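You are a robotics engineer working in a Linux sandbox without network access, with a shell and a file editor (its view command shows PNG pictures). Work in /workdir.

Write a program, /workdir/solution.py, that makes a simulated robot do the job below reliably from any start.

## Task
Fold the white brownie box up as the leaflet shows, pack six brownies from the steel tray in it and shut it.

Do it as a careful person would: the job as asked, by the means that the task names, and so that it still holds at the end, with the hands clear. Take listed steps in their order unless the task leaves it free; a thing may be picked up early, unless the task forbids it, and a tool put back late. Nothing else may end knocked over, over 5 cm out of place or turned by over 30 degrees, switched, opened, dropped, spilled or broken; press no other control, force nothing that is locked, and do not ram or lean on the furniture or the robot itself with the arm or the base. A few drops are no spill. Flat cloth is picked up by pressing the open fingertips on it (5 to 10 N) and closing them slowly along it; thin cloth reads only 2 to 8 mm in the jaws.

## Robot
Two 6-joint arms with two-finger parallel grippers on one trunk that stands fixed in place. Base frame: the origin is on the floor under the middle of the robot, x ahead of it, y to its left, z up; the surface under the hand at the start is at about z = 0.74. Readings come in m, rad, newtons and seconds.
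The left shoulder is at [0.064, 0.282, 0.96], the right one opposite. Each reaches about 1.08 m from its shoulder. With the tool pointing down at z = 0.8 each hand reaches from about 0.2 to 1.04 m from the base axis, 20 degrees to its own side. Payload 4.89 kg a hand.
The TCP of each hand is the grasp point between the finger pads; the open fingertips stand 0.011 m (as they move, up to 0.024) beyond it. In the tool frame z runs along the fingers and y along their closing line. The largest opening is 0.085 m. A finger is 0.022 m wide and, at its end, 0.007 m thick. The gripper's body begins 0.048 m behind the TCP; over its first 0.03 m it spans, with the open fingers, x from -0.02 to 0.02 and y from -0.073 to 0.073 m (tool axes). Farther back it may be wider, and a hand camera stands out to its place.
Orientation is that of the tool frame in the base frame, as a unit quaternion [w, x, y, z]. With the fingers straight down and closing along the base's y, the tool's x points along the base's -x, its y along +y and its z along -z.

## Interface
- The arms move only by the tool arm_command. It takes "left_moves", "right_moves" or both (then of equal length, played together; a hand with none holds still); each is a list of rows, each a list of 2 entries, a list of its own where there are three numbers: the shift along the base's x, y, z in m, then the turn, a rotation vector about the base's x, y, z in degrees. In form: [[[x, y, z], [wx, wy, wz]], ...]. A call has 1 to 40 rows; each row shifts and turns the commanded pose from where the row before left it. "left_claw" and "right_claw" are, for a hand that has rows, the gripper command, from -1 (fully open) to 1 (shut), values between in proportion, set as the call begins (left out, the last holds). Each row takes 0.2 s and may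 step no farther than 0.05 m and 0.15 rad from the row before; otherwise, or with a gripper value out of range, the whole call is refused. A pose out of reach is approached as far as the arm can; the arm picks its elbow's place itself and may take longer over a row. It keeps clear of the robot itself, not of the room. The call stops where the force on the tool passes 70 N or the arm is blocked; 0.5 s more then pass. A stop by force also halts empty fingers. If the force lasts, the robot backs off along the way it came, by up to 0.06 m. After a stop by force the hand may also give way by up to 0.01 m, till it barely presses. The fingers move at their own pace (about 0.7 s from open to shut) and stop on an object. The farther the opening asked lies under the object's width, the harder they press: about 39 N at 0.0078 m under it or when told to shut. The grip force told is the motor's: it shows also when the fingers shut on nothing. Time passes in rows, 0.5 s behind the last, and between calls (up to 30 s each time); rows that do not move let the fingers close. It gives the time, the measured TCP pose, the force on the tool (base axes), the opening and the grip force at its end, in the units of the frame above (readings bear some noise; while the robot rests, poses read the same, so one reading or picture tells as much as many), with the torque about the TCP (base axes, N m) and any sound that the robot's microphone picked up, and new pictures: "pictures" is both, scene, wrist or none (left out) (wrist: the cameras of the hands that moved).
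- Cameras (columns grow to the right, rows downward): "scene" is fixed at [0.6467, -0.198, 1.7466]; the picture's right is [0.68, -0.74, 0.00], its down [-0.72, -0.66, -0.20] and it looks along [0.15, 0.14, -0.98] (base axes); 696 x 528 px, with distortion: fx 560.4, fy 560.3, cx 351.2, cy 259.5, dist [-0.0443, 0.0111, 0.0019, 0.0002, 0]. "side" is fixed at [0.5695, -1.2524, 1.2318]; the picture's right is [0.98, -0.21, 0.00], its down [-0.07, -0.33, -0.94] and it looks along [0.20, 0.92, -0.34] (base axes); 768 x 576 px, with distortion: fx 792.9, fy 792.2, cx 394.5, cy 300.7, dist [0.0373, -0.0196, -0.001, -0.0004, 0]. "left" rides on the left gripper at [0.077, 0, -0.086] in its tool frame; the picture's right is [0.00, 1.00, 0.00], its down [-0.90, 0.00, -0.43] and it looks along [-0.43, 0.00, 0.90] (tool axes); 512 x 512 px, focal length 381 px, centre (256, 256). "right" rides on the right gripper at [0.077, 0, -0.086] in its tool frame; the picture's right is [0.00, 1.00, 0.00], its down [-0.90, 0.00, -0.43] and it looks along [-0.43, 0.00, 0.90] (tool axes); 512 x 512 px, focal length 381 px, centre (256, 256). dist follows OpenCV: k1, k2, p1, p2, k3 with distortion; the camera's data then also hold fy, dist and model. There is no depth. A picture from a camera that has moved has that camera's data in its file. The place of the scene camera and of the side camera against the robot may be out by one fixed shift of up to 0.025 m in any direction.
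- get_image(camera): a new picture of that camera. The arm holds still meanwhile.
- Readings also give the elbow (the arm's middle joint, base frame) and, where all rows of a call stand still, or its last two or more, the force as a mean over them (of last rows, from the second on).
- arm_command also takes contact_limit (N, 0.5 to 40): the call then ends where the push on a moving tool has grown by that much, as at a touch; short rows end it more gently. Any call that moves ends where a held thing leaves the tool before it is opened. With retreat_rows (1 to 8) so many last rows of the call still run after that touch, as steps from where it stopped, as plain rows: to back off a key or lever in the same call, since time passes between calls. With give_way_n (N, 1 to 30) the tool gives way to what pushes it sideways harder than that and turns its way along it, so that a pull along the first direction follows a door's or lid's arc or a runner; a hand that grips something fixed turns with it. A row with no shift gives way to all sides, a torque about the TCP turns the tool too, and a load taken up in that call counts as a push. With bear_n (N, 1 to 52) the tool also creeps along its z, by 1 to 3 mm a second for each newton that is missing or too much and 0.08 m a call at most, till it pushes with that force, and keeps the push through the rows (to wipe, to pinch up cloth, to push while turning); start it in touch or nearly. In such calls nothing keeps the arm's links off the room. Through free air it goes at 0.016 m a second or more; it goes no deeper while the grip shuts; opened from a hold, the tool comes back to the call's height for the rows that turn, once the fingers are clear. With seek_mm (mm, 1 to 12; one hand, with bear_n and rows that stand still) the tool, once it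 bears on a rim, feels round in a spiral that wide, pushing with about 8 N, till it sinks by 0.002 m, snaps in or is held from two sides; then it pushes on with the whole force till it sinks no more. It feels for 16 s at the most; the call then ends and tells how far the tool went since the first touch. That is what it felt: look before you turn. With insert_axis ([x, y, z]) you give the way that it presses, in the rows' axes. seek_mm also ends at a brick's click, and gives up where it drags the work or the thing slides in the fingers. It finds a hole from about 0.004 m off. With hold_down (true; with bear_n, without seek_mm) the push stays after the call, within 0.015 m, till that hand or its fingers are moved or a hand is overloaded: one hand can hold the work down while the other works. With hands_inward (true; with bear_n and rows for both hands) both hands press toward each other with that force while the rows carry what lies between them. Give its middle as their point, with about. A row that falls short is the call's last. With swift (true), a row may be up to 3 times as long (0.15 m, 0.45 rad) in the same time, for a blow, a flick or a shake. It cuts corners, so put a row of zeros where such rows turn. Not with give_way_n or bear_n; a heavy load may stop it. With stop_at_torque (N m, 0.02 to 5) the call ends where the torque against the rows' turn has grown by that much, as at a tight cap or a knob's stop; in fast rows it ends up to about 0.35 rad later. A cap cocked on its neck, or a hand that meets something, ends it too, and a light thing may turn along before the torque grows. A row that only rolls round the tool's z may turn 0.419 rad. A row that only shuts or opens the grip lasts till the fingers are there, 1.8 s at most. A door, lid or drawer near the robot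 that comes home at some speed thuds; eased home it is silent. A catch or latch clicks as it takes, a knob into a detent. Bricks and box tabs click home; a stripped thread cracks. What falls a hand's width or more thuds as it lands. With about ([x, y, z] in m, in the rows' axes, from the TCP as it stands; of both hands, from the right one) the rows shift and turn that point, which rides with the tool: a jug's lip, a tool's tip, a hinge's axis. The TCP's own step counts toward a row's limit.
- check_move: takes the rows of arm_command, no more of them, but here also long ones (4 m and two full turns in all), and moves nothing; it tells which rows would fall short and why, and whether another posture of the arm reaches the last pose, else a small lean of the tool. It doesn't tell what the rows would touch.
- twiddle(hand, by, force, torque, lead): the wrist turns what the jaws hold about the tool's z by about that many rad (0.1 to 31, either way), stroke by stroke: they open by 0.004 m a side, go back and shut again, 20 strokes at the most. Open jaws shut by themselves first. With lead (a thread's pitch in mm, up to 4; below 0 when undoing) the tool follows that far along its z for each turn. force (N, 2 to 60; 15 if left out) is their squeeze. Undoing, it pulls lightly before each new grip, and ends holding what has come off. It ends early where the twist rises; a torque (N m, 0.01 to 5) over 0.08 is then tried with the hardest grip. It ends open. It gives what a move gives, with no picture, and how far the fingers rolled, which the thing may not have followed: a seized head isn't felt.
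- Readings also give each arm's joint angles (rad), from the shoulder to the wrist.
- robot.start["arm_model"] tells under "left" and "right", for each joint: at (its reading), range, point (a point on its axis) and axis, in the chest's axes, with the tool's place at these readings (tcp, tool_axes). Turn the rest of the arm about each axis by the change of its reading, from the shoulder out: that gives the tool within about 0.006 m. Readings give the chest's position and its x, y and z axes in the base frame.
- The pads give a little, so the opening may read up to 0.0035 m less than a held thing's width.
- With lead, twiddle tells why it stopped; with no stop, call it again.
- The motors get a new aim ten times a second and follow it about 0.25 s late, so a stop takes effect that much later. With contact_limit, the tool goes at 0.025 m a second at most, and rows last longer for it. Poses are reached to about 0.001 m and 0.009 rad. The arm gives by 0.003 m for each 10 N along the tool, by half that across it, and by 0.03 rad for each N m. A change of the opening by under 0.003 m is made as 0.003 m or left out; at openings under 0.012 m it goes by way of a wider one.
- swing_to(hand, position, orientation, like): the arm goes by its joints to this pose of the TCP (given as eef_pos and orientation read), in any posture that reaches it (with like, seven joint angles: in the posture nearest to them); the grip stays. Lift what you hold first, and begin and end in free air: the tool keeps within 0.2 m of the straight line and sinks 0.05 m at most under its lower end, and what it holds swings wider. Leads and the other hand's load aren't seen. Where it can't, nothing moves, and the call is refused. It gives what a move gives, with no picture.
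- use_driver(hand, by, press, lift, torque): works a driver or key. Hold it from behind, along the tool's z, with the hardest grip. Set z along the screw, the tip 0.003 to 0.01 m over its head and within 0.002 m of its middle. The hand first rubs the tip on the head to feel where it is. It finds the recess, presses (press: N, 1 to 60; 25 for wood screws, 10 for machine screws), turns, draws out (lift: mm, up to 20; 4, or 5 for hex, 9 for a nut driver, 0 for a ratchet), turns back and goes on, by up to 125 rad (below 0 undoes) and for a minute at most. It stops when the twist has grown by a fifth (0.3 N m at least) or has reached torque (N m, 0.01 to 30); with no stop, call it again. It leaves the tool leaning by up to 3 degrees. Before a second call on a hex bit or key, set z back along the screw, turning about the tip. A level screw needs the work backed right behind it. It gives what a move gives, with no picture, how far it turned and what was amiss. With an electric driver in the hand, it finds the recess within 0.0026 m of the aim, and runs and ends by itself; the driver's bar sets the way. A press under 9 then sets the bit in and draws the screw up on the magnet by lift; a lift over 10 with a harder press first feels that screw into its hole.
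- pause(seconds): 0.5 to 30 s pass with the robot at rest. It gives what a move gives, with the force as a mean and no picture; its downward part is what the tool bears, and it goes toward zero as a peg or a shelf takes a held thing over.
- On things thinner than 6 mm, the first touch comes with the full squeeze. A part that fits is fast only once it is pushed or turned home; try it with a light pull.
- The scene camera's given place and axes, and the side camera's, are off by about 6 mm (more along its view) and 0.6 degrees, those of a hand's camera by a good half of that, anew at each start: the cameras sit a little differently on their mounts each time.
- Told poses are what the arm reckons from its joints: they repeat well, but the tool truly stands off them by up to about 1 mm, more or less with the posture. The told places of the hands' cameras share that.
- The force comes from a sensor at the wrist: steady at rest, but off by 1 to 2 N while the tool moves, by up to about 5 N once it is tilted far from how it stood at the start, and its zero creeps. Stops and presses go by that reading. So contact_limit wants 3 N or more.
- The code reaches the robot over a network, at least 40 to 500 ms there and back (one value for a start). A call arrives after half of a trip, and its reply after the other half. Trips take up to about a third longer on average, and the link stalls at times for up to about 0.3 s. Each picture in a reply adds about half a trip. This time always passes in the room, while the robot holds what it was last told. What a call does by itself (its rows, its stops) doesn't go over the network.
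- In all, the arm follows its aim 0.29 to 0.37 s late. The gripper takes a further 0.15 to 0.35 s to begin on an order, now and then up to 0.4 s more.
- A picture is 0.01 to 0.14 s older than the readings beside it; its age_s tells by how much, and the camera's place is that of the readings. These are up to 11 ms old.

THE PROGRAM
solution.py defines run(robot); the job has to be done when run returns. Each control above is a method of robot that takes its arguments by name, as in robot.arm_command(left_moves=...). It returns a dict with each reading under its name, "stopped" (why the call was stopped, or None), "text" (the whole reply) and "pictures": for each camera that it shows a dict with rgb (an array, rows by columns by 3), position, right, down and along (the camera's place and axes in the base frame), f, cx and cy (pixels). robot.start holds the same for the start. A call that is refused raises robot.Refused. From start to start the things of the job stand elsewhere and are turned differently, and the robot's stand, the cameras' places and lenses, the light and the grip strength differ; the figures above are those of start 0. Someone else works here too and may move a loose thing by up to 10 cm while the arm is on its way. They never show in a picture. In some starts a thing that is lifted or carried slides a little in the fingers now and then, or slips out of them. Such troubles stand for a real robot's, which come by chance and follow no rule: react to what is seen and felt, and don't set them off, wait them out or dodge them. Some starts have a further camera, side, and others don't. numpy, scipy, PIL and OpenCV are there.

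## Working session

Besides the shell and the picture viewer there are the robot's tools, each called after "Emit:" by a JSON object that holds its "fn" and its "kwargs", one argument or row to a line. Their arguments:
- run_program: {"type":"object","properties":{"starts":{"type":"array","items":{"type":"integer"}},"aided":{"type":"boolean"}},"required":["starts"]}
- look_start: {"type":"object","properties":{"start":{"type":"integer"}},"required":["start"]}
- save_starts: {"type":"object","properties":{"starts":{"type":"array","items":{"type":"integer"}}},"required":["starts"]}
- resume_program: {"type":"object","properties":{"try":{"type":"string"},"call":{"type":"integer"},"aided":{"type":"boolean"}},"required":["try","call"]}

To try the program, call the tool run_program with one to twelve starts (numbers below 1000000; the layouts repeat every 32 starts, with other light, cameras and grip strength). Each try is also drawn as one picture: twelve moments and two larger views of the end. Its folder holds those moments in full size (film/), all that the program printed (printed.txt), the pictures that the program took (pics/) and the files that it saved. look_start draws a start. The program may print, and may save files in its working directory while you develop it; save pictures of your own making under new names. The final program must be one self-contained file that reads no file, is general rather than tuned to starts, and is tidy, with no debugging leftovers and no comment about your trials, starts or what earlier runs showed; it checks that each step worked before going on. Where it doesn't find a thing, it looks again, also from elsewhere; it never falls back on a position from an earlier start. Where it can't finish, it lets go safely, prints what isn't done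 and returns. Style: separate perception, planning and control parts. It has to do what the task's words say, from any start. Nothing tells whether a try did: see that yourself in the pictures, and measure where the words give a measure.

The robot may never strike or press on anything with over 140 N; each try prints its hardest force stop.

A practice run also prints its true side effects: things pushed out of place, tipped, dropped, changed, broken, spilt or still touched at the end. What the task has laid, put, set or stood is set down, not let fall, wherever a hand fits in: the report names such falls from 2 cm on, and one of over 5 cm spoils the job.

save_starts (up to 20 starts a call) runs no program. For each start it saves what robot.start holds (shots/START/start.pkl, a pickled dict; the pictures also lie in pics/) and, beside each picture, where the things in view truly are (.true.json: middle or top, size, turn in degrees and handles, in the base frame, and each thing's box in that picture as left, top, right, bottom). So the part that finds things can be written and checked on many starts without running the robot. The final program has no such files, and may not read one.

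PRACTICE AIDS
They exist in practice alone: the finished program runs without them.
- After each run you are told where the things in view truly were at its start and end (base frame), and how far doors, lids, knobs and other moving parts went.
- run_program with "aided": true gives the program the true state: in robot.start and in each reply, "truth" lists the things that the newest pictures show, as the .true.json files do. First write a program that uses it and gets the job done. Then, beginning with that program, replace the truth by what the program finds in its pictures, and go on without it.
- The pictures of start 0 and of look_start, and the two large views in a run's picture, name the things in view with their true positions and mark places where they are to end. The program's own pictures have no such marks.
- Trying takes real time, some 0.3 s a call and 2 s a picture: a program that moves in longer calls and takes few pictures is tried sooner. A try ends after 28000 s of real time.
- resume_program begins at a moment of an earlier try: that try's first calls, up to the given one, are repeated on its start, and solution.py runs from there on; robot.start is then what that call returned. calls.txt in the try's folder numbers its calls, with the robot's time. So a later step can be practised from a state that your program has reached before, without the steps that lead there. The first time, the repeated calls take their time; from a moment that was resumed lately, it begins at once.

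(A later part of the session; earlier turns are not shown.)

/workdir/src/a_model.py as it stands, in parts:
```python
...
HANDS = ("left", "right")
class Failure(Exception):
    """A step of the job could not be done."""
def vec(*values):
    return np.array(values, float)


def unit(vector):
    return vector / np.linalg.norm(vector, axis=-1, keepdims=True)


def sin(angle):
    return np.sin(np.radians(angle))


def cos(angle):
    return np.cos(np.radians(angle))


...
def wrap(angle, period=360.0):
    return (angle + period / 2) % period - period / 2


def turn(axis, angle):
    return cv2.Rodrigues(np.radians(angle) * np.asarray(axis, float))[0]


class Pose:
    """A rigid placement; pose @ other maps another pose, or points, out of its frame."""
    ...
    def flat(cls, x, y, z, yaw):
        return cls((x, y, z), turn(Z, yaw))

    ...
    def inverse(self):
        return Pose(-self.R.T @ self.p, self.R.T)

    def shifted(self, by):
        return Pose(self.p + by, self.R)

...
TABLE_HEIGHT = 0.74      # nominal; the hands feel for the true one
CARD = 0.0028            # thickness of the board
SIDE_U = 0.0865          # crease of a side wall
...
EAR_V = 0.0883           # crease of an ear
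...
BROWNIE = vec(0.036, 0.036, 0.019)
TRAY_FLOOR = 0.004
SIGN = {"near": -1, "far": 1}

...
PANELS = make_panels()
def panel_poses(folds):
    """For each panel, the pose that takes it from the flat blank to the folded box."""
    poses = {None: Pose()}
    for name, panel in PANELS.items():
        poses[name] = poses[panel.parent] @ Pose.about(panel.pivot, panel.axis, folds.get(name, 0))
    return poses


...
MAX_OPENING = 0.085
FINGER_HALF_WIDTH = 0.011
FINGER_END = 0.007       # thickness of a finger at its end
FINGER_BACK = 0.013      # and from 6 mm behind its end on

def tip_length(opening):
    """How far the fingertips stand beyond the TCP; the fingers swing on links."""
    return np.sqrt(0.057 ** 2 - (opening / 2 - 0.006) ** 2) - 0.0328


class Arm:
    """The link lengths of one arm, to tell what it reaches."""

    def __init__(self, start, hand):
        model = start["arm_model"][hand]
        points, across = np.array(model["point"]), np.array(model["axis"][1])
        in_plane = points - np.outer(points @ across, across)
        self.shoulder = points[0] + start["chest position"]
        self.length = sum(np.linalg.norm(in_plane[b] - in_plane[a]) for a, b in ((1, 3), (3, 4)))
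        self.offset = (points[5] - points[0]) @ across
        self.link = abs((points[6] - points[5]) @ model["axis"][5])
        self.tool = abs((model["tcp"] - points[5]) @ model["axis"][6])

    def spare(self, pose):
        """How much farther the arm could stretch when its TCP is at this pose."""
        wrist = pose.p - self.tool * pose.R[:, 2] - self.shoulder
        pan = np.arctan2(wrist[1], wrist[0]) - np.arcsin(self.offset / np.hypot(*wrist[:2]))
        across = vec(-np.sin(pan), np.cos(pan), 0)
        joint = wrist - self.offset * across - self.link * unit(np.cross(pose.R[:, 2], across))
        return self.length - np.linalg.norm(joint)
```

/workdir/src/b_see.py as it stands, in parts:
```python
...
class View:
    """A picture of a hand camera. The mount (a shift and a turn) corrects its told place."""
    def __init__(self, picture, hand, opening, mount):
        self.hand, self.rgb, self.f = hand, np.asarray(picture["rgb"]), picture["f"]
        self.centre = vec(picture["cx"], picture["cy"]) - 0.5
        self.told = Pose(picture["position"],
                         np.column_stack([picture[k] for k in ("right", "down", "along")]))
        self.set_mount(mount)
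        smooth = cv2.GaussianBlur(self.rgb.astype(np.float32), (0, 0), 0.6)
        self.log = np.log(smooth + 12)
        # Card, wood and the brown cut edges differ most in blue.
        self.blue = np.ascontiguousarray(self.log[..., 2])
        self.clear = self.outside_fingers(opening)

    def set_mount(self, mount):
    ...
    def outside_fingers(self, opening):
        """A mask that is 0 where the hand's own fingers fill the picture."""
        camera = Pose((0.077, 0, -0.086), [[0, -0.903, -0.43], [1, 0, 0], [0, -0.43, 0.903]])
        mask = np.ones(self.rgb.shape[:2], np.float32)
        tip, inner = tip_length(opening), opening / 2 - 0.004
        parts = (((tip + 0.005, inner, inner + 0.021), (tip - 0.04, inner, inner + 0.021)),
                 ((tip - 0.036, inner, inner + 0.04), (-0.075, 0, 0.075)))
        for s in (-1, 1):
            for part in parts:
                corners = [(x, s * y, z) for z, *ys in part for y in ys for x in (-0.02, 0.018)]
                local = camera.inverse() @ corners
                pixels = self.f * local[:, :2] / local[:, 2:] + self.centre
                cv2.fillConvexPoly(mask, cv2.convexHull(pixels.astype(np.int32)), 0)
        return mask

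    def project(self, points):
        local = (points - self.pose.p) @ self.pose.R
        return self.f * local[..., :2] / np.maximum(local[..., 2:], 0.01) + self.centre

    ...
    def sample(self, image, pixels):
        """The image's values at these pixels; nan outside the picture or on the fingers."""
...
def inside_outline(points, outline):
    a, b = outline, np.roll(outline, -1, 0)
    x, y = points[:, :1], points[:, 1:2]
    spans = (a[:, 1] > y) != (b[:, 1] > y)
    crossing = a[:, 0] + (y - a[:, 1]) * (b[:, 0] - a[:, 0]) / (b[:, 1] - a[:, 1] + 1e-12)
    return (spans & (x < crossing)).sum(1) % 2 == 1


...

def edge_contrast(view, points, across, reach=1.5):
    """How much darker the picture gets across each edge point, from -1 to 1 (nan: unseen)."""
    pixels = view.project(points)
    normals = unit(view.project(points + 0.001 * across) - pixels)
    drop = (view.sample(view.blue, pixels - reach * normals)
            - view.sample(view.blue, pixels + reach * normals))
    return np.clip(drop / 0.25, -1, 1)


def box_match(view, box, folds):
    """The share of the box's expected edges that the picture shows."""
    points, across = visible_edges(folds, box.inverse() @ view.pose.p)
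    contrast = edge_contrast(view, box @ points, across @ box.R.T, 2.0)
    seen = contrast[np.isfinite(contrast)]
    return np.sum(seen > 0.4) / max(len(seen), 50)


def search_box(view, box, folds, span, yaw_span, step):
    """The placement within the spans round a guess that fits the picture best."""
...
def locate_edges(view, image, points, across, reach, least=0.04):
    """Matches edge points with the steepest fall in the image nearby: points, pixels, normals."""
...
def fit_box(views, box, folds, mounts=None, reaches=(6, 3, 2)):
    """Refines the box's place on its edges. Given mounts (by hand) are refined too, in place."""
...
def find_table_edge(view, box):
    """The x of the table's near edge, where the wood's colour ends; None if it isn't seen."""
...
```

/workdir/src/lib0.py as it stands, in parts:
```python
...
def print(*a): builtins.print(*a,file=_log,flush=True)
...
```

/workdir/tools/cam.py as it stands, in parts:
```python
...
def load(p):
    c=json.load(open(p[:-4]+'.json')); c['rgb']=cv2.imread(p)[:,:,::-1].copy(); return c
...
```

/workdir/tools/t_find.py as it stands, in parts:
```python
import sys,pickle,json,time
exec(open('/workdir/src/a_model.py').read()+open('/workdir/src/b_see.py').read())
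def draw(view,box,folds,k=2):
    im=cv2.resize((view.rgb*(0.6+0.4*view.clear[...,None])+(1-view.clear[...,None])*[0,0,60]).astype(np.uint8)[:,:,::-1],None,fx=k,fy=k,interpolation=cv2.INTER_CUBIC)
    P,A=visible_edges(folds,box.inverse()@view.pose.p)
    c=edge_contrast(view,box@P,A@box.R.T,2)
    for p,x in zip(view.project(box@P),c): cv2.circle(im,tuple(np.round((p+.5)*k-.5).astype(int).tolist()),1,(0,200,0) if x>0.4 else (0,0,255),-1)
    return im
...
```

View /workdir/view/a.png

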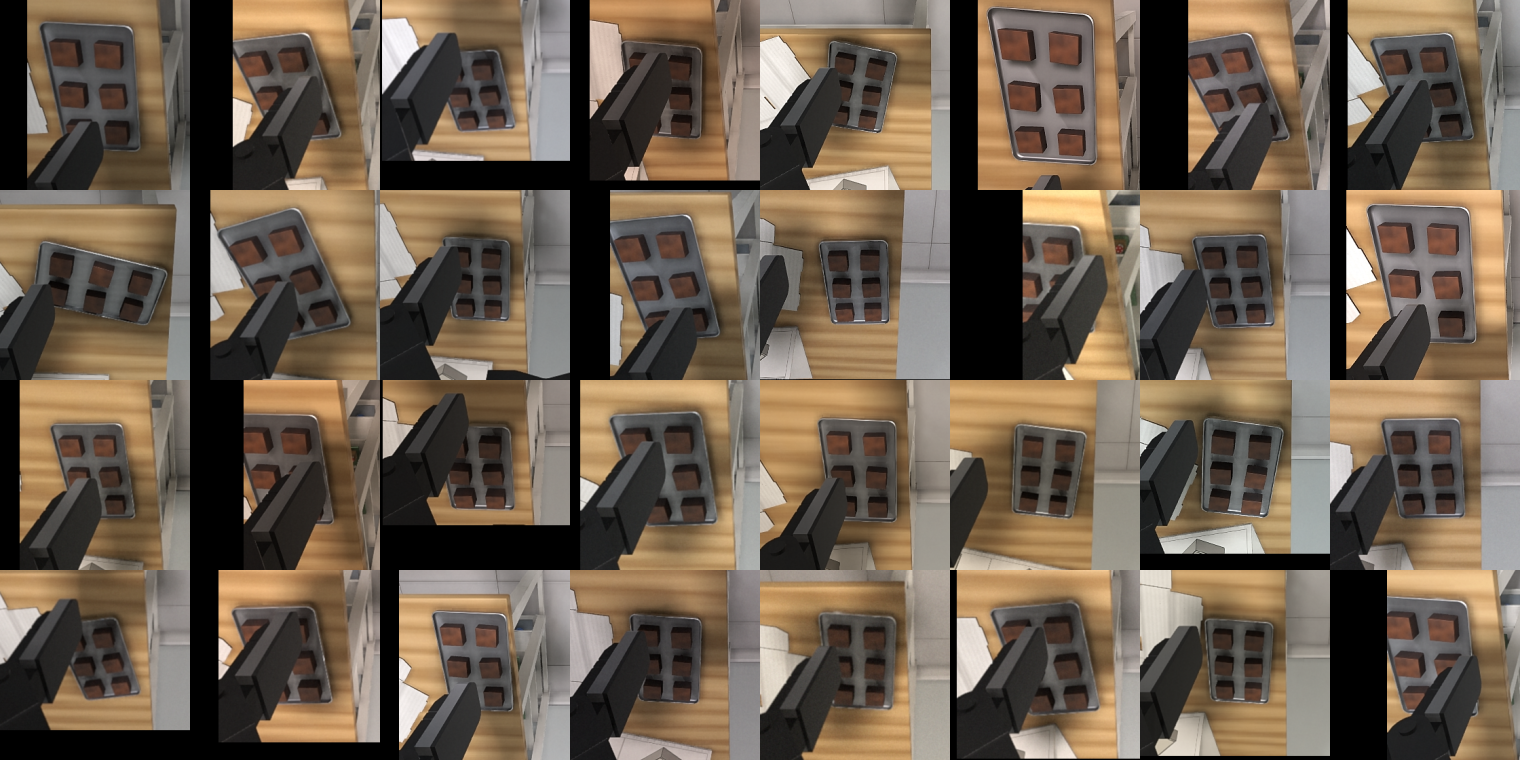

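```bash
cd /workdir; python3 - <<'E'
s=open('src/b_see.py').read()
s=s.replace('''def edge_contrast(view, points, across, reach=1.5):
    """How much darker the picture gets across each edge point, from -1 to 1 (nan: unseen)."""
    pixels = view.project(points)
    normals = unit(view.project(points + 0.001 * across) - pixels)
    drop = (view.sample(view.blue, pixels - reach * normals)
            - view.sample(view.blue, pixels + reach * normals))''','''def edge_contrast(view, image, points, across, reach=1.5):
    """How much the image falls across each edge point, from -1 to 1 (nan: unseen)."""
    pixels = view.project(points)
    normals = unit(view.project(points + 0.001 * across) - pixels)
    drop = view.sample(image, pixels - reach * normals) - view.sample(image, pixels + reach * normals)''')
s=s.replace("edge_contrast(view, box @ points","edge_contrast(view, view.blue, box @ points")
s=s.replace('''        self.clear = self.outside_fingers(opening)
''','''        self.dark = -np.ascontiguousarray(self.log[..., 1])
        self.clear = self.outside_fingers(opening)
''')
s+='''def brownie_outline(view, place):
    """The outline of a brownie that lies at this place: points, and directions across it."""
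    corners = place @ (BROWNIE * [(x, y, z) for x in (-0.5, 0.5) for y in (-0.5, 0.5) for z in (0, 1)])
    hull = corners[cv2.convexHull(view.project(corners).astype(np.float32), returnPoints=False)[:, 0]]
    points, across = [], []
    for a, b in zip(hull, np.roll(hull, -1, 0)):
        normal = np.cross(b - a, unit(a - view.pose.p))
        count = int(np.linalg.norm(normal) / 0.004)
        points += [a + (b - a) * (k + 1) / (count + 1) for k in range(count)]
        across += [unit(normal) * np.sign(normal @ (a - corners.mean(0)))] * count
    return np.array(points), np.array(across)


def fit_brownie(view, foot):
    """Fits a brownie near this point; gives its place and the share of its outline that shows."""
    scale = view.f / np.linalg.norm(foot - view.pose.p)

    def contrast(place, reach):
        return np.nan_to_num(edge_contrast(view, view.dark, *brownie_outline(view, place), reach))

    def misfit(values, points, pixels, normals):
        moved = Pose.flat(*values[:2], foot[2], values[2]) @ points
        return ((view.project(moved) - pixels) * normals).sum(1)

    place = max((Pose.flat(*foot, yaw) for yaw in range(-45, 45, 10)),
                key=lambda guess: contrast(guess, 0.003 * scale).sum())
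    for reach in (0.005 * scale, 0.003 * scale, 0.001 * scale + 1):
        points, *found = locate_edges(view, view.dark, *brownie_outline(view, place), reach)
        if len(points) < 12:
            return place, 0
        x, y, yaw = least_squares(misfit, [*place.p[:2], place.yaw], x_scale=[0.001, 0.001, 3],
                                  args=(place.inverse() @ points, *found), loss="cauchy",
                                  f_scale=reach / 2, max_nfev=10).x
        place = Pose.flat(x, y, foot[2], yaw)
    return place, np.mean(contrast(place, 0.0006 * scale + 1.2) > 0.3)


def find_brownies(view, level, centre, span=0.2):
    """The places of the brownies that lie on this level within the span round a centre."""
    step = 0.002
    ticks = np.arange(-span, span, step)
    grid = np.stack(np.broadcast_arrays(centre[0] + ticks[:, None], centre[1] + ticks, level), -1)
    pixels = view.project(grid + BROWNIE[2] / 2 * Z)
    dark = view.sample(view.dark, pixels)
    seen = np.isfinite(dark).astype(np.float32)
    fine, broad = (cv2.GaussianBlur(np.nan_to_num(dark), (0, 0), size / step)
                   / (cv2.GaussianBlur(seen, (0, 0), size / step) + 1e-6) for size in (0.011, 0.017))
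    blobs = (fine - broad) * seen
    peaks = (blobs == cv2.dilate(blobs, np.ones((13, 13)))) & (blobs > 0.02)
    redness = view.log[..., 0] - view.log[..., 1]
    finger = np.median(redness[(view.clear == 0) & (view.dark > np.median(view.dark[view.clear == 0]))])
    top = BROWNIE * [(x, y, 1) for x in (-0.3, 0, 0.3) for y in (-0.3, 0, 0.3)]
    found = []
    for place, share in sorted((fit_brownie(view, foot) for foot in grid[peaks]), key=lambda f: -f[1]):
        if share > 0.7 and all(np.linalg.norm(place.p - other.p) > 0.025 for other in found):
            if np.nanmedian(view.sample(redness, view.project(place @ top))) > finger + 0.12:
                found.append(place)
    return found


'''
open('src/b_see.py','w').write(s)
s=open('tools/t_find.py').read().replace("edge_contrast(view,box@P","edge_contrast(view,view.blue,box@P")
open('tools/t_find.py','w').write(s)
E
cat > tools/t_brownie.py <<'E'
import sys,pickle,json,time
exec(open('/workdir/src/a_model.py').read()+open('/workdir/src/b_see.py').read())
for s in range(32):
    st=pickle.load(open(f'shots/{s}/start.pkl','rb'))
    T=json.load(open(f'shots/{s}/pics/000_scene.true.json'))['things']
    B=[t for t in T if t['name']=='brownie']; br=np.array([t['centre'] for t in B])
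    v=View(st['pictures']['left'],'left',0.085,np.zeros(6))
    vis=sum(np.isfinite(v.sample(v.dark,v.project(brownie_outline(v,Pose.flat(*t['centre'][:2],0.744,t['yaw']))[0]))).mean()>0.85 for t in B)
    t=time.time(); F=find_brownies(v,0.744,br.mean(0),0.25)
    k=[np.linalg.norm(br[:,:2]-f.p[:2],axis=1).argmin() for f in F]
    d=np.array([f.p[:2]-br[i,:2] for f,i in zip(F,k)]).reshape(-1,2)*1000
    print(s,vis,len(F),np.round(d.mean(0)) if len(F) else '',np.round(d.std(0),1) if len(F) else '',[round(wrap(f.yaw-B[i]['yaw'],90)) for f,i in zip(F,k)],'%.1fs'%(time.time()-t))
E
python3 tools/t_brownie.py
```

```text
0 2 0   [] 0.1s
1 0 0   [] 0.1s
2 2 0   [] 0.1s
3 0 0   [] 0.1s
4 3 1 [-14.   7.] [0. 0.] [-4] 0.1s
5 5 3 [4. 4.] [1.3 1.3] [-1, -7, -10] 0.1s
6 1 0   [] 0.1s
7 0 0   [] 0.1s
8 4 4 [6. 3.] [15.   4.6] [3, 3, 3, 2] 0.2s
9 3 0   [] 0.1s
10 3 3 [-11.   6.] [7.3 1.4] [-4, -1, 0] 0.1s
11 2 0   [] 0.1s
12 6 4 [-5.  3.] [11.   0.7] [0, -3, -1, -3] 0.2s
13 0 0   [] 0.1s
14 3 1 [-3.  1.] [0. 0.] [1] 0.1s
15 2 1 [-1.  4.] [0. 0.] [-2] 0.1s
16 0 0   [] 0.1s
17 0 0   [] 0.1s
18 2 0   [] 0.1s
19 1 0   [] 0.1s
20 4 1 [-7.  8.] [0. 0.] [2] 0.2s
21 6 2 [-5.  1.] [0.4 0.4] [2, 0] 0.2s
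22 5 1 [-20.   6.] [0. 0.] [0] 0.2s
23 3 2 [-10.   2.] [1.1 0.2] [-2, -2] 0.2s
24 3 0   [] 0.1s
25 0 0   [] 0.1s
26 2 0   [] 0.1s
27 3 0   [] 0.1s
28 3 1 [8. 5.] [0. 0.] [-3] 0.1s
29 1 0   [] 0.1s
30 4 3 [-13.   9.] [3.9 0.8] [-1, 2, -3] 0.2s
31 0 0   [] 0.1s
```

```bash
cd /workdir; cat > /tmp/t.py <<'E'
import sys,pickle,json,time
src=open('/workdir/src/a_model.py').read()+open('/workdir/src/b_see.py').read()
src=src.replace("        if share > 0.7 and","        DBG.append((place,share,np.nanmedian(view.sample(redness, view.project(place @ top)))-finger))\n        if share > 0.7 and")
exec(src)
ims=[]
for s in (21,22,12):
    st=pickle.load(open(f'shots/{s}/start.pkl','rb'))
    T=json.load(open(f'shots/{s}/pics/000_scene.true.json'))['things']
    B=[t for t in T if t['name']=='brownie']; br=np.array([t['centre'] for t in B])
    v=View(st['pictures']['left'],'left',0.085,np.zeros(6)); DBG=[]
    F=find_brownies(v,0.744,br.mean(0),0.25)
    k=3; im=cv2.resize(v.rgb[:,:,::-1],None,fx=k,fy=k,interpolation=cv2.INTER_CUBIC); im=cv2.convertScaleAbs(im,alpha=1.5)
    for pl,sh,red in DBG:
        px=v.project(brownie_outline(v,pl)[0])
        for p in px: cv2.circle(im,tuple(np.round((p+.5)*k-.5).astype(int).tolist()),1,(0,255,0),-1)
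        cv2.putText(im,'%.2f %.2f'%(sh,red),tuple((px.mean(0)*k-[35,0]).astype(int).tolist()),0,0.45,(0,255,255),1)
    c=(v.project(br.mean(0))*k).astype(int); im=cv2.copyMakeBorder(im,400,400,400,400,0)
    ims.append(im[c[1]+100:c[1]+700,c[0]+170:c[0]+630])
cv2.imwrite('view/a.png',np.hstack(ims))
E
python3 /tmp/t.py
```

```text
(no output)
```

View /workdir/view/a.png

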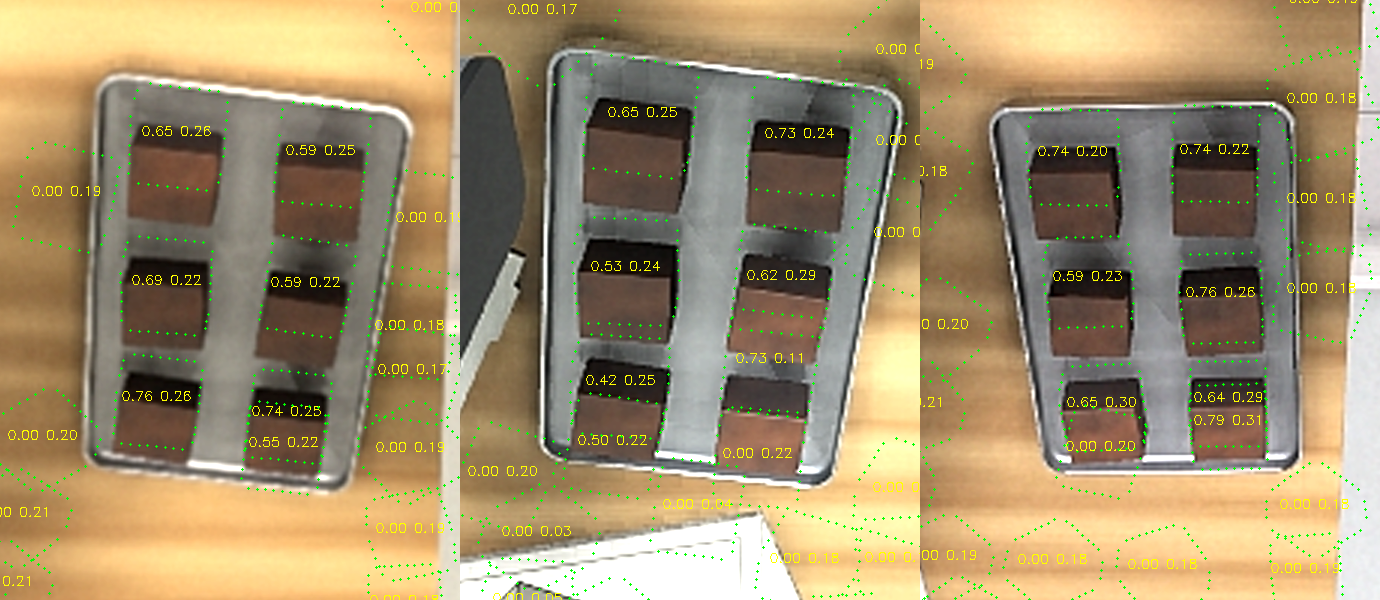

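```bash
cd /workdir; python3 - <<'E'
s=open('src/b_see.py').read()
s=s[:s.index('def brownie_outline')]
s=s.replace('''def edge_contrast(view, image, points, across, reach=1.5):
    """How much the image falls across each edge point, from -1 to 1 (nan: unseen)."""
    pixels = view.project(points)
    normals = unit(view.project(points + 0.001 * across) - pixels)
    drop = view.sample(image, pixels - reach * normals) - view.sample(image, pixels + reach * normals)''','''def edge_contrast(view, points, across, reach=1.5):
    """How much darker the picture gets across each edge point, from -1 to 1 (nan: unseen)."""
    pixels = view.project(points)
    normals = unit(view.project(points + 0.001 * across) - pixels)
    drop = (view.sample(view.blue, pixels - reach * normals)
            - view.sample(view.blue, pixels + reach * normals))''')
s=s.replace("edge_contrast(view, view.blue, box @ points","edge_contrast(view, box @ points")
s=s.replace('''        self.dark = -np.ascontiguousarray(self.log[..., 1])
''','')
s+='''def cocoa_map(view, grid):
    """For each point of a grid, how much the picture has a brownie's hue there, from 0 to 1."""
    # In this mix of the colours steel, card and wood look alike, lit or in shadow.
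    hue = view.log @ np.float32([2, -2.75, 0.75])
    hue = view.sample(hue, view.project(grid))
    return np.clip((hue - np.nanmedian(hue) - 0.08) / 0.16, 0, 1)


def square_pattern(yaw, step):
    """A brownie's top as 1 in a frame of -1, both scaled by their areas."""
    ticks = np.arange(-round(0.033 / step), round(0.033 / step) + 1) * step
    x, y = ticks[:, None], ticks
    out = np.maximum(abs(x * cos(yaw) + y * sin(yaw)), abs(y * cos(yaw) - x * sin(yaw))) - BROWNIE[0] / 2
    top, whole = (np.clip(0.5 - (out - margin) / step, 0, 1) for margin in (0, 0.006))
    return np.float32(top / top.sum() - (whole - top) / (whole - top).sum())


def find_brownies(view, level, centre, span=0.2):
    """The places of the brownies that lie on this level within the span round a centre."""
    def match(centre, span, step, yaws):
        ticks = np.arange(-span, span, step)
        grid = np.stack(np.broadcast_arrays(centre[0] + ticks[:, None], centre[1] + ticks, level), -1)
        return grid, np.nan_to_num(cocoa_map(view, grid + BROWNIE[2] * Z))

    step, yaws = 0.001, np.arange(-45, 45, 5)
    ticks = np.arange(-span, span, step)
    grid = np.stack(np.broadcast_arrays(centre[0] + ticks[:, None], centre[1] + ticks, level), -1)
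    cocoa = np.nan_to_num(cocoa_map(view, grid + BROWNIE[2] * Z))
    scores = np.array([cv2.filter2D(cocoa, -1, square_pattern(yaw, step)) for yaw in yaws])
    best, found = scores.max(0), []
    while best.max() > 0.5:
        i, j = np.unravel_index(best.argmax(), best.shape)
        yaw = np.degrees(np.angle(scores[:, i, j] @ np.exp(4j * np.radians(yaws)))) / 4
        found.append(Pose.flat(*grid[i, j], yaw))
        best[np.linalg.norm(grid - grid[i, j], axis=-1) < 0.028] = 0
    return found


'''
a=s.index('    def match(centre'); b=s.index('    step, yaws = 0.001')
s=s[:a]+s[b:]
open('src/b_see.py','w').write(s)
s=open('tools/t_find.py').read().replace("edge_contrast(view,view.blue,box@P","edge_contrast(view,box@P")
open('tools/t_find.py','w').write(s)
s=open('tools/t_brownie.py').read().replace("v.sample(v.dark,v.project(brownie_outline(v,Pose.flat(*t['centre'][:2],0.744,t['yaw']))[0]))","v.sample(v.blue,v.project(Pose.flat(*t['centre'][:2],0.744,t['yaw'])@(BROWNIE*[(x,y,1) for x in (-.5,0,.5) for y in (-.5,0,.5)])))")
s=s.replace("exec(open('/workdir/src/a_model.py').read()+open('/workdir/src/b_see.py').read())","exec(open('/workdir/src/a_model.py').read()+open('/workdir/src/b_see.py').read().replace('        found.append(Pose','        print(round(float(best.max()),2),end=\" \"); found.append(Pose').replace('    return found','    print(\"|\",round(float(best.max()),2),end=\" | \"); return found'))")
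open('tools/t_brownie.py','w').write(s)
E
python3 tools/t_brownie.py
```

```text
0.73 0.67 0.63 0.63 | 0.41 | 0 2 4 [-5.  1.] [4.1 1.5] [-1, 1, -2, -21] 0.2s
0.63 | 0.24 | 1 0 1 [-3.  3.] [0. 0.] [18] 0.2s
0.64 0.63 0.6 0.53 | 0.39 | 2 2 4 [2. 4.] [0.4 2.1] [-10, -7, -18, 0] 0.2s
0.63 | 0.34 | 3 0 1 [5. 1.] [0. 0.] [-9] 0.2s
0.75 0.75 0.74 | 0.36 | 4 3 3 [-9.  5.] [1.2 0.5] [-2, -2, -3] 0.2s
0.81 0.72 0.72 0.71 0.7 0.63 | 0.28 | 5 5 6 [-0.  4.] [3.9 2.4] [0, 1, -1, 2, 0, 1] 0.2s
0.61 0.57 | 0.36 | 6 1 2 [1. 4.] [2.5 5.5] [10, 2] 0.2s
0.65 0.55 0.55 | 0.4 | 7 0 3 [-6.  8.] [3.4 3.1] [-5, 37, 4] 0.2s
0.75 0.75 0.73 0.73 0.66 | 0.35 | 8 4 5 [2. 4.] [3.3 1.7] [2, 0, 3, 2, 0] 0.2s
0.73 0.73 0.72 0.68 | 0.22 | 9 3 4 [-6.  8.] [2.3 2.9] [1, 4, -6, 15] 0.2s
0.75 0.74 0.73 0.54 | 0.28 | 10 3 4 [-5.  8.] [1.5 3. ] [-5, -6, -4, 9] 0.2s
0.65 0.63 0.58 0.56 | 0.28 | 11 2 4 [-4.  1.] [4.5 2.3] [5, 4, 44, 6] 0.2s
0.77 0.76 0.74 0.73 0.73 0.68 | 0.36 | 12 6 6 [5. 3.] [0.9 0.5] [-4, -4, -4, -5, -2, -3] 0.2s
| 0.37 | 13 0 0   [] 0.2s
0.72 0.72 0.71 0.67 | 0.46 | 14 3 4 [3. 3.] [0.8 0.7] [-4, -5, -6, -9] 0.2s
0.74 0.71 0.68 0.66 0.65 | 0.25 | 15 2 5 [-5.  5.] [4.8 1.8] [-1, -1, 0, 3, -28] 0.2s
0.68 0.65 | 0.46 | 16 0 2 [-8.  3.] [1.5 0.5] [-4, -25] 0.2s
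0.61 | 0.42 | 17 0 1 [-8.  8.] [0. 0.] [-7] 0.2s
0.75 0.71 0.69 0.57 | 0.39 | 18 3 4 [-11.   8.] [8.3 4.6] [-4, -5, -4, 6] 0.2s
0.68 0.68 0.62 | 0.35 | 19 1 3 [2. 8.] [4.2 2.4] [-6, -9, 38] 0.2s
0.78 0.76 0.75 0.71 0.5 | 0.41 | 20 4 5 [-0. 11.] [2.3 4.4] [-2, -2, -3, -3, 41] 0.2s
0.76 0.76 0.75 0.75 0.75 0.74 | 0.27 | 21 6 6 [3. 1.] [0.5 0.5] [-2, 0, -2, 1, 2, 0] 0.2s
0.76 0.75 0.74 0.74 0.74 0.74 | 0.29 | 22 5 6 [-3.  6.] [0.4 0.7] [-1, -2, 0, 0, -1, 0] 0.2s
0.78 0.77 0.76 0.7 0.62 0.6 | 0.31 | 23 3 6 [-4.  5.] [1.6 3.5] [-3, -2, -3, -8, 32, 31] 0.2s
0.71 0.65 0.61 0.57 0.53 | 0.34 | 24 3 5 [-4. 11.] [1.  2.9] [-11, -12, -8, -11, 9] 0.2s
0.63 | 0.29 | 25 0 1 [-8.  6.] [0. 0.] [-11] 0.2s
0.66 0.59 0.54 | 0.47 | 26 2 3 [2. 4.] [2.6 5. ] [-5, -7, 40] 0.2s
0.78 0.74 0.74 | 0.42 | 27 3 3 [-3.  4.] [0.8 0. ] [0, -3, -2] 0.2s
0.8 0.76 0.73 | 0.44 | 28 3 3 [3. 6.] [0.5 0.5] [-2, -1, -4] 0.2s
0.7 0.69 0.68 | 0.4 | 29 1 3 [2. 9.] [0.9 2.1] [-9, -7, 0] 0.2s
0.75 0.74 0.73 0.73 0.73 0.72 | 0.45 | 30 4 6 [2. 8.] [1.6 0.4] [-4, -4, -4, -7, -3, -6] 0.2s
0.75 0.65 | 0.38 | 31 0 2 [-4. 12.] [4.  0.5] [0, -18] 0.2s
```

```bash
cd /workdir; python3 - <<'E'
s=open('src/b_see.py').read()
a=s.index('def find_brownies')
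s=s[:a]+'''def find_brownies(view, level, centre, span=0.2):
    """The places of the brownies that lie in full view on this level, round a centre."""
    step, yaws = 0.001, np.arange(-45, 45, 3)
    ticks = np.arange(-span, span, step)
    grid = np.stack(np.broadcast_arrays(centre[0] + ticks[:, None], centre[1] + ticks, level), -1)
    cocoa = cocoa_map(view, grid + BROWNIE[2] * Z)
    scores = np.array([cv2.filter2D(np.nan_to_num(cocoa), -1, square_pattern(yaw, step))
                       for yaw in yaws])
    best, found = scores.max(0), []
    while best.max() > 0.55:
        i, j = np.unravel_index(best.argmax(), best.shape)
        distance = np.linalg.norm(grid - grid[i, j], axis=-1)
        if np.isfinite(cocoa[distance < 0.024]).mean() > 0.95:
            found.append(Pose.flat(*grid[i, j], yaws[scores[:, i, j].argmax()]))
        best[distance < 0.028] = 0
    return found


'''
s=s.replace('''        camera = Pose((0.077, 0, -0.086), [[0, -0.903, -0.43], [1, 0, 0], [0, -0.43, 0.903]])
''','').replace("camera.inverse() @ corners","CAMERA.inverse() @ corners")
open('src/b_see.py','w').write(s)
s=open('src/a_model.py').read()
s=s.replace('''

def tip_length''','''CAMERA = Pose((0.077, 0, -0.086), [[0, -0.903, -0.43], [1, 0, 0], [0, -0.43, 0.903]])


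def tip_length''')
s=s.replace('''

class Arm:''','''

def finger_points(opening):
    """Points along the edges of both fingers, in the tool frame."""
    heights = np.arange(0, 0.0481, 0.001)
    backs = np.interp(heights, [0.005, 0.007, 0.038, 0.048],
                      [FINGER_END, FINGER_BACK, FINGER_BACK, 0.031])
    return np.array([(x, s * (opening / 2 + y), tip_length(opening) - h)
                     for h, back in zip(heights, backs) for y in (0, back)
                     for x in (-FINGER_HALF_WIDTH, FINGER_HALF_WIDTH) for s in (-1, 1)])


class Arm:''')
s=s.replace("TRAY_FLOOR = 0.004\n","TRAY = vec(0.22, 0.13)\nTRAY_FLOOR = 0.004\n")
open('src/a_model.py','w').write(s)
E
cat > src/c_plan.py <<'E'
# ======================================================================================
# Planning: poses and paths of the hands, in the box frame unless told otherwise
# ======================================================================================

DOWN = np.diag([-1.0, 1.0, -1.0])
EDGE_U = -0.045          # where the table ends under the blank while it is folded


def axes(spin=0, lean=0, toward=90):
    """Tool axes: fingers down and closing along v, spun about z, the wrist leaned to a bearing."""
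    return turn((-sin(toward), cos(toward), 0), lean) @ turn(Z, spin) @ DOWN


def hand_at(tip, R, opening=0):
    """The TCP pose that has the middle between the fingertips at this point."""
    return Pose(tip - tip_length(opening) * R[:, 2], R)


def lowest(tool, opening=0):
    return (tool @ finger_points(opening))[:, 2].min()


def standing(u, v, z, R, opening=0):
    """The pose whose lowest fingertip corner is on the level z."""
    tool = hand_at(vec(u, v, z), R, opening)
    return tool.shifted((z - lowest(tool, opening)) * Z)


def drawn_back(tool, by):
    return tool.shifted(-by * tool.R[:, 2])


def viewpoint(target, distance, R):
    """The pose from which the hand's camera sees the target, clear of the fingers."""
    return Pose(target - R @ (CAMERA.p + distance * vec(-sin(15), 0, cos(15))), R)


def against(name, folds, spot, R, floor=0.003):
    """The pose in which shut fingers touch a panel's outside, their tip over this spot of it."""
    panel = panel_poses(folds)[name]
    tool = hand_at(panel @ vec(*spot, 0), R)
    points = panel.inverse() @ tool @ finger_points(0)
    depth = points[inside_outline(points, PANELS[name].outline), 2].max()
    tool = tool.shifted(-depth * panel.R[:, 2])
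    return drawn_back(tool, max(0, floor - lowest(tool)) / -R[2, 2])


def steps(start, end, step=10):
    return np.linspace(start, end, int(np.ceil(abs(end - start) / step)) + 1)


def tray_corners(brownies):
    """The corners of the tray under two rows of three brownies, in the base frame."""
    places = np.array([brownie.p[:2] for brownie in brownies])
    directions = np.linalg.svd(places - places.mean(0))[2]
    return places.mean(0) + (TRAY / 2 * [(1, 1), (1, -1), (-1, -1), (-1, 1)]) @ directions


def work_place(box, table_edge, tray):
    """Where the blank is folded: square to the table, clear of the tray, partly over the edge."""
    return Pose.flat(table_edge - EDGE_U, tray[:, 1].min() - 0.24, box.p[2], 0)


def far_side_arc(lean):
    """From the ramp under the far side wall's rim up and over."""
    return [against("far side", {"far side": angle}, (SIDE_U + 0.038, -0.045),
                    axes(0, np.interp(angle, [50, 90], [lean, 0]), 0))
            for angle in steps(30, 140)]


def near_side_arc():
    """From under the overhanging near side wall up and over."""
    return [against("near side", {"near side": angle}, (-SIDE_U - 0.04, -0.045),
                    axes(0, np.interp(angle, [10, 90], [40, 0]), 180), floor=-1)
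            for angle in steps(-10, 140)]


def ear_arc(name, folds):
    side, place, _ = name.split()
    spot = (SIGN[side] * (SIDE_U + 0.028), (1 if place == "front" else -1) * (EAR_V + 0.036))
    lean = 90 - folds[f"{side} side"]
    R = turn(V, SIGN[side] * lean / 2) @ axes(0, 8 if place == "front" else 0, -90)
    return [against(name, {**folds, name: angle}, spot, R) for angle in steps(-22, 172, 14)]


E
cat > src/d_control.py <<'E'
# ======================================================================================
# Control
# ======================================================================================

ROW_TIME = 0.2
FAST, STEADY, SLOW = 0.22, 0.09, 0.04      # speeds in m/s
STILL = [[0, 0, 0], [0, 0, 0]]


class Rig:
    """Moves the hands through poses in the base frame and takes their pictures."""

    def __init__(self, robot):
        self.robot, self.reading = robot, robot.start
        self.arms = {hand: Arm(robot.start, hand) for hand in HANDS}
        self.mounts = {hand: np.zeros(6) for hand in HANDS}
        self.aim = {hand: self.pose(hand) for hand in HANDS}

    def pose(self, hand):
        w, x, y, z = self.reading[f"{hand}_orientation"]
        return Pose(self.reading[f"{hand}_eef_pos"], Rotation.from_quat([x, y, z, w]).as_matrix())

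    def force(self, hand):
        return np.array(self.reading[f"{hand}_wrist_force"])

    def opening(self, hand):
        return self.reading[f"{hand}_grip_width"]

    def reaches(self, hand, poses):
        return all(self.arms[hand].spare(pose) > 0.012 for pose in poses)

    def view(self, hand, reply):
        return View(reply["pictures"][hand], hand, self.opening(hand), self.mounts[hand])

    def look(self, hand):
        return self.view(hand, self.robot.get_image(camera=hand))

    def command(self, rows, openings, **options):
        """One call of the arms; gives why it stopped early, or None."""
        for hand in rows:
            options[f"{hand}_moves"] = rows[hand]
            if hand in openings:
                options[f"{hand}_claw"] = float(np.clip(1 - 2 * openings[hand] / MAX_OPENING, -1, 1))
        self.reading = self.robot.arm_command(**options)
        stopped = self.reading["stopped"]
        for hand in HANDS:
            # A hand that bears on something stands off its aim; a free one is at it.
            if stopped or np.linalg.norm(self.force(hand)) < 6 or ("bear_n" in options and hand in rows):
                self.aim[hand] = self.pose(hand)
        return stopped

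    def move(self, paths, speed=FAST, openings=(), **options):
        """Takes the hands through their lists of poses together; True if a touch ended it."""
        rows = {hand: [] for hand in paths}
        ends = []
        at = dict(self.aim)
        for k in range(max(map(len, paths.values()))):
            legs = {}
            for hand, path in paths.items():
                goal = path[min(k, len(path) - 1)]
                legs[hand] = (goal.p - at[hand].p,
                              Rotation.from_matrix(goal.R @ at[hand].R.T).as_rotvec(degrees=True))
            count = 1 + int(max(max(np.linalg.norm(shift) / (speed * ROW_TIME), np.linalg.norm(spin) / 8.4)
                                for shift, spin in legs.values()))
            for _ in range(count):
                for hand, (shift, spin) in legs.items():
                    rows[hand].append([(shift / count).tolist(), (spin / count).tolist()])
                    at[hand] = Pose(at[hand].p + shift / count, turn(spin / count, 1) @ at[hand].R)
                ends.append({hand: at[hand] for hand in paths})
        for first in range(0, len(ends), 40):
            self.aim.update(ends[first:first + 40][-1])
            stopped = self.command({hand: rows[hand][first:first + 40] for hand in rows},
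                                   openings, **options)
            if stopped and "contact_limit" not in options:
                raise Failure(f"an arm was stopped: {stopped}")
            if stopped:
                return True
        return False

    def grip(self, hand, opening):
        self.command({hand: [STILL]}, {hand: opening})

    def press_down(self, hand, force):
        """Bears straight down with this force, and keeps it up till the hand is moved again."""
        self.command({hand: [STILL] * 3}, {}, bear_n=force, hold_down=True, insert_axis=[0, 0, -1])


E
cat > src/e_job.py <<'E'
# ======================================================================================
# The job
# ======================================================================================

class Job:
    def __init__(self, robot):
        self.rig = Rig(robot)
        self.box = Pose.flat(0.8, -0.15, TABLE_HEIGHT, 0)
        self.folds = {}
        self.table_edge = self.tray = None

    # ---- moves in the box frame ----

    def go(self, speed=FAST, openings=(), left=None, right=None, **options):
        paths = {hand: [self.box @ pose for pose in path]
                 for hand, path in zip(HANDS, (left, right)) if path}
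        return self.rig.move(paths, speed, openings, **options)

    def here(self, hand):
        return self.box.inverse() @ self.rig.aim[hand]

    def hop(self, hand, goal, height):
        """A path up to this height of the TCP, across, and down to the goal."""
        return [pose.shifted(max(0, height - pose.p[2]) * Z) for pose in (self.here(hand), goal)] + [goal]

    def within_reach(self, hand, choices):
        """The first of these paths that the hand can follow."""
        for path in choices:
            if self.rig.reaches(hand, [self.box @ pose for pose in path]):
                return path
        raise Failure(f"the work is out of the {hand} hand's reach")

    def left_over(self, u, v, least_lean=30):
        """The left hand standing on the card here, leaned out of the right one's way."""
        poses = (standing(u, v, CARD, axes(toward - 90, lean, toward))
                 for lean in range(least_lean, 46, 5) for toward in (105, 120, 135))
        return self.within_reach("left", ([pose, pose.shifted(0.07 * Z)] for pose in poses))[0]

    def pin(self, hand, pose, height, gap=0.004):
        """Pins the box to the table with the shut fingers at this pose."""
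        self.go(openings={hand: 0}, **{hand: self.hop(hand, pose.shifted((gap + 0.012) * Z), height)})
        self.go(SLOW, **{hand: [pose.shifted(gap * Z)]})
        self.rig.press_down(hand, 30)

    # ---- looking ----

    def overview(self):
        pose = viewpoint(vec(0, -0.02, 0), 0.34, axes())
        self.go(openings={"right": MAX_OPENING}, right=self.hop("right", pose, 0.11))
        return self.rig.look("right")

    def relocate(self, view, span=0.016, yaw_span=4):
        box = self.box
        if span > 0.016:
            box = search_box(view, box, self.folds, span, yaw_span, 0.012)
        box = fit_box([view], search_box(view, box, self.folds, 0.016, 4, 0.004), self.folds)
        if box_match(view, box, self.folds) < 0.4:
            return False
        self.box = box
        return True

    def measure(self, view, name, low, high):
        self.folds[name], score = measure_fold([view], self.box, self.folds, name, low, high)
        return self.folds[name]

    # ---- steps ----

    def survey(self):
        rig = self.rig
        views = [rig.view("right", rig.reading)]
        if not self.relocate(views[0], 0.24, 60):
            raise Failure("the blank is not in sight")
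        tray_view = self.box.p + vec(0, 0.33, 0)
        rig.move({"right": [viewpoint(self.box.p + vec(-0.06, -0.08, 0), 0.36, axes(80))],
                  "left": [viewpoint(tray_view, 0.36, axes())]})
        views.append(rig.look("right"))
        brownies = find_brownies(rig.look("left"), TABLE_HEIGHT + TRAY_FLOOR, tray_view, 0.25)
        rig.move({"right": [viewpoint(self.box.p + vec(-0.06, -0.04, 0), 0.3, axes(spin)) for spin in (0, -80)]})
        views.append(rig.look("right"))
        self.box = fit_box(views, self.box, {}, rig.mounts, (12, 8, 5, 3, 2))
        self.table_edge = np.mean([find_table_edge(view, self.box) for view in views[1:]])
        assert len(brownies) == 6
        self.tray = tray_corners(brownies)

    def slide_to_edge(self):
        goal = work_place(self.box, self.table_edge, self.tray)
        grip = hand_at(vec(0.02, -0.02, CARD), axes(), MAX_OPENING)
        for _ in range(6):
            self.go(right=self.hop("right", grip.shifted(0.016 * Z), 0.06))
            self.go(SLOW, right=[grip.shifted(0.003 * Z)])
            self.rig.command({"right": [STILL] * 2}, {}, bear_n=15)
            held = self.here("right")
            way = [goal]
            if self.box.p[1] > goal.p[1] + 0.01:
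                way.insert(0, self.box.shifted((goal.p[1] - self.box.p[1]) * V))
            self.rig.move({"right": [place @ held for place in way]}, STEADY, bear_n=15)
            self.box = goal
            self.relocate(self.overview(), 0.06, 30)
            if np.linalg.norm(self.box.p - goal.p) < 0.004 and abs(self.box.yaw) < 1.2:
                return

    def raise_far_side(self):
        arc = self.within_reach("right", (far_side_arc(lean) for lean in range(30, 9, -4)))
        ramp = standing(SIDE_U + 0.043, -0.045, 0.003, arc[0].R)
        beside = ramp.shifted(0.022 * U)
        tipper = self.left_over(-0.115, 0.06)
        self.go(openings={"left": 0, "right": 0}, right=self.hop("right", beside.shifted(0.02 * Z), 0.1),
                left=self.hop("left", tipper.shifted(0.015 * Z), 0.08))
        self.go(SLOW, left=[tipper.shifted(vec(0.002, 0, -0.019))], right=[beside])
        self.go(SLOW, right=[ramp])
        self.go(SLOW, left=[tipper.shifted(0.005 * Z)])
        self.pin("left", self.left_over(0.005, 0.06), 0.06, gap=0.012)
        self.go(STEADY, right=arc + arc[:-7:-1])
        view = self.overview()
        self.relocate(view)
        self.measure(view, "far side", 0, 110)

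    def raise_near_side(self):
        arc = near_side_arc()
        self.go(openings={"right": 0}, right=self.hop("right", arc[0].shifted(-0.03 * U), 0.11))
        self.go(STEADY, right=arc + arc[:-7:-1])
        view = self.overview()
        self.relocate(view)
        self.measure(view, "near side", 0, 110)

    def fold_ears(self):
        for place in ("back", "front"):
            if place == "front":
                self.pin("left", self.left_over(0, 0.188, 35), 0.05)
            for side in ("near", "far"):
                name = f"{side} {place} ear"
                arc = ear_arc(name, self.folds)
                self.go(openings={"right": 0}, right=self.hop("right", arc[0], 0.1))
                self.go(STEADY, right=arc + arc[-2:-9:-2])
                self.folds[name] = 90
            view = self.overview()
            self.relocate(view)
            for side in ("near", "far"):
                self.measure(view, f"{side} side", 40, 110)
                self.measure(view, f"{side} {place} ear", 0, 130)

    STEPS = (survey, slide_to_edge, raise_far_side, raise_near_side, fold_ears)


def run(robot):
    job = Job(robot)
    for step in Job.STEPS:
        step(job)
E
cat > src/z_dev.py <<'E'


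# ---------------- development tail ----------------
import pickle as _pk, time as _tm, traceback as _tb, sys as _sys, os as _os
np.set_printoptions(precision=4, suppress=True, linewidth=200)
_log = open('log.txt', 'w'); _t0 = _tm.time(); _S = dict(n=0, truth={}, box=None, job=None, shown={}, views=0)
def note(*a): print(*a, file=_log, flush=True)
_NAMES = {'right': 'near', 'left': 'far'}
def _short(n): return ''.join(w[0] for w in n.split()) if ' ' in n else n
def _take(r):
    for x in r.get('truth') or []:
        if x['name'] == 'white brownie box': _S['box'] = x
        elif 'now' in x: _S['truth'][' '.join(_NAMES.get(w, w) for w in x['name'].split()[3:])] = x['now']
    _S['brownies'] = [x for x in r.get('truth') or [] if x['name'] == 'brownie']
class _Proxy:
    def __init__(s, robot): s.r = robot; s.start = robot.start; s.Refused = robot.Refused
    def __getattr__(s, name):
        def call(**kw):
            r = getattr(s.r, name)(**kw); _S['n'] += 1; _take(r); job = _S['job']
            f = _sys._getframe(1); chain = []
            while f:
                if isinstance(f.f_locals.get('self'), Job) and f.f_code.co_name not in ('go', 'w'): chain.append(f.f_code.co_name)
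                f = f.f_back
            if name != 'arm_command': return r
            o = ['#%d %.0fs %s' % (_S['n'], r['t'], chain[0] if chain else '')]
            for h in HANDS:
                if h + '_moves' in kw:
                    p = job.box.inverse() @ np.array(r[h + '_eef_pos']) * 1000
                    o.append('%s(%.0f %.0f %.1f) F(%.0f %.0f %.0f) w%.1f' % (h[0].upper(), *p, *r[h + '_wrist_force'], 1000 * r[h + '_grip_width']))
            b = _S['box']
            if b:
                e = 'B(%.0f %.0f %.0f y%.0f t%.0f)' % (*(1000 * (np.array(b['centre']) - job.box.p - [0, 0, .001])), wrap(b['yaw'] + 180 - job.box.yaw), b['tilt'])
                e = e.replace('-0 ', '0 ')
                if e != _S['shown'].get('B'): o.append(e); _S['shown']['B'] = e
            for k, v in _S['truth'].items():
                if abs(v - _S['shown'].get(k, 0)) > 1.5: o.append('%s=%.0f' % (_short(k), v)); _S['shown'][k] = v
            o += [l[:170] for l in r['text'].split('\n') if l and not l.startswith(('t:', 'left_', 'right_', 'chest')) and 'joints allow' not in l]
            note(*o)
            return r
        return call
def _wrap(cls, name, after):
    f = getattr(cls, name)
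    def w(self, *a, **k):
        r = f(self, *a, **k); after(self, r, *a); return r
    setattr(cls, name, w)
def _keep(self, v, *a):
    job = _S['job']; _S['views'] += 1
    _pk.dump(dict(pic=a[1]['pictures'][a[0]], hand=a[0], opening=self.opening(a[0]), mount=self.mounts[a[0]], box=(job.box.p, job.box.R), folds=dict(job.folds), truth=dict(_S['truth']), tbox=_S['box'], brownies=_S.get('brownies')), open('v%03d.pkl' % _S['n'], 'wb'))
_wrap(Rig, 'view', _keep)
_mf = measure_fold
def measure_fold(views, box, folds, name, *a):
    r = _mf(views, box, folds, name, *a); note('   fold', name, '%.0f (%.2f)' % r); return r
_bm = box_match
def box_match(view, box, folds):
    r = _bm(view, box, folds); b = _S['box']
    note('   match %.2f' % r, box.p[:2], '%.1f' % box.yaw, 'err', b and np.round(1000 * (box.p[:2] - b['centre'][:2]), 1)); return r
def snap(*cams):
    for c in cams or ('side',):
        try: _S['job'].rig.robot.get_image(camera=c)
        except Exception as e: note('no picture', e)
def _plain(x):
    if isinstance(x, Pose): return ('Pose', x.p, x.R)
    if isinstance(x, list): return [_plain(y) for y in x]
    return x
def _unplain(x):
    if isinstance(x, tuple) and x and isinstance(x[0], str) and x[0] == 'Pose': return Pose(*x[1:])
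    if isinstance(x, list): return [_unplain(y) for y in x]
    return x
def _save(job, name):
    _pk.dump(dict(job={k: _plain(v) for k, v in job.__dict__.items() if k != 'rig'}, mounts=job.rig.mounts, arms={h: a.__dict__ for h, a in job.rig.arms.items()}, n=_S['n'], truth=_S['truth']), open('state_%s.pkl' % name, 'wb'))
def run(robot):
    st = RESUME and _pk.load(open('/workdir/runs/%s/state_%s.pkl' % RESUME, 'rb'))
    if st: Arm.__init__ = lambda s, start, h: s.__dict__.update(st['arms'][h])
    job = _S['job'] = Job(_Proxy(robot)); _take(robot.start)
    todo = [s[1] if isinstance(s, tuple) else s for s in Job.STEPS]; names = [s.__name__ for s in todo]
    if st:
        job.__dict__.update({k: _unplain(v) for k, v in st['job'].items()}); job.rig.mounts = st['mounts']; _S['n'] = st['n']; _S['truth'] = {**st['truth'], **_S['truth']}
    try:
        for k in range(names.index(RESUME[1]) if st and RESUME[1] in names else names.index(FIRST) if FIRST else 0, len(names)):
            _save(job, names[k]); note('==', names[k], 'after call', _S['n'], 'real %.0f' % (_tm.time() - _t0))
            todo[k](job)
            if names[k] == 'survey': note('edge', job.table_edge, 'mounts', job.rig.mounts)
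            if names[k] == LAST: break
        _save(job, names[k + 1] if k + 1 < len(names) else 'end'); note('== end after call', _S['n'])
    except Exception:
        note(''.join(_tb.format_exc().splitlines(True)[-7:])); snap('side', 'scene')
    note('real %.0f' % (_tm.time() - _t0), {_short(k): round(v) for k, v in _S['truth'].items()})
E
cat > tools/build.py <<'E'
import sys,pickle,glob
# build.py final | build.py dev [from=RUN:step] [first=step] [last=step]
src=''.join(open(f'/workdir/src/{n}.py').read().rstrip('\n')+'\n\n\n' for n in ('a_model','b_see','c_plan','d_control','e_job')).rstrip('\n')+'\n'
o=dict(a.split('=') for a in sys.argv[2:])
if sys.argv[1]=='dev':
    r=None
    if 'from' in o:
        n,s=o['from'].split(':'); d=glob.glob('/workdir/runs/%03d_*'%int(n))[0]; r=(d.split('/')[-1],s)
        print('resume',r[0],'call',pickle.load(open(f'{d}/state_{s}.pkl','rb'))['n'])
    src+='\nRESUME, FIRST, LAST = %r, %r, %r\n'%(r,o.get('first'),o.get('last'))+open('/workdir/src/z_dev.py').read()
else:
    src=''.join(l for l in src.splitlines(True) if not l.rstrip().endswith('#DEV'))
open('/workdir/solution.py','w').write(src); compile(src,'s','exec')
E
python3 tools/build.py dev
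```

```text
(no output)
```

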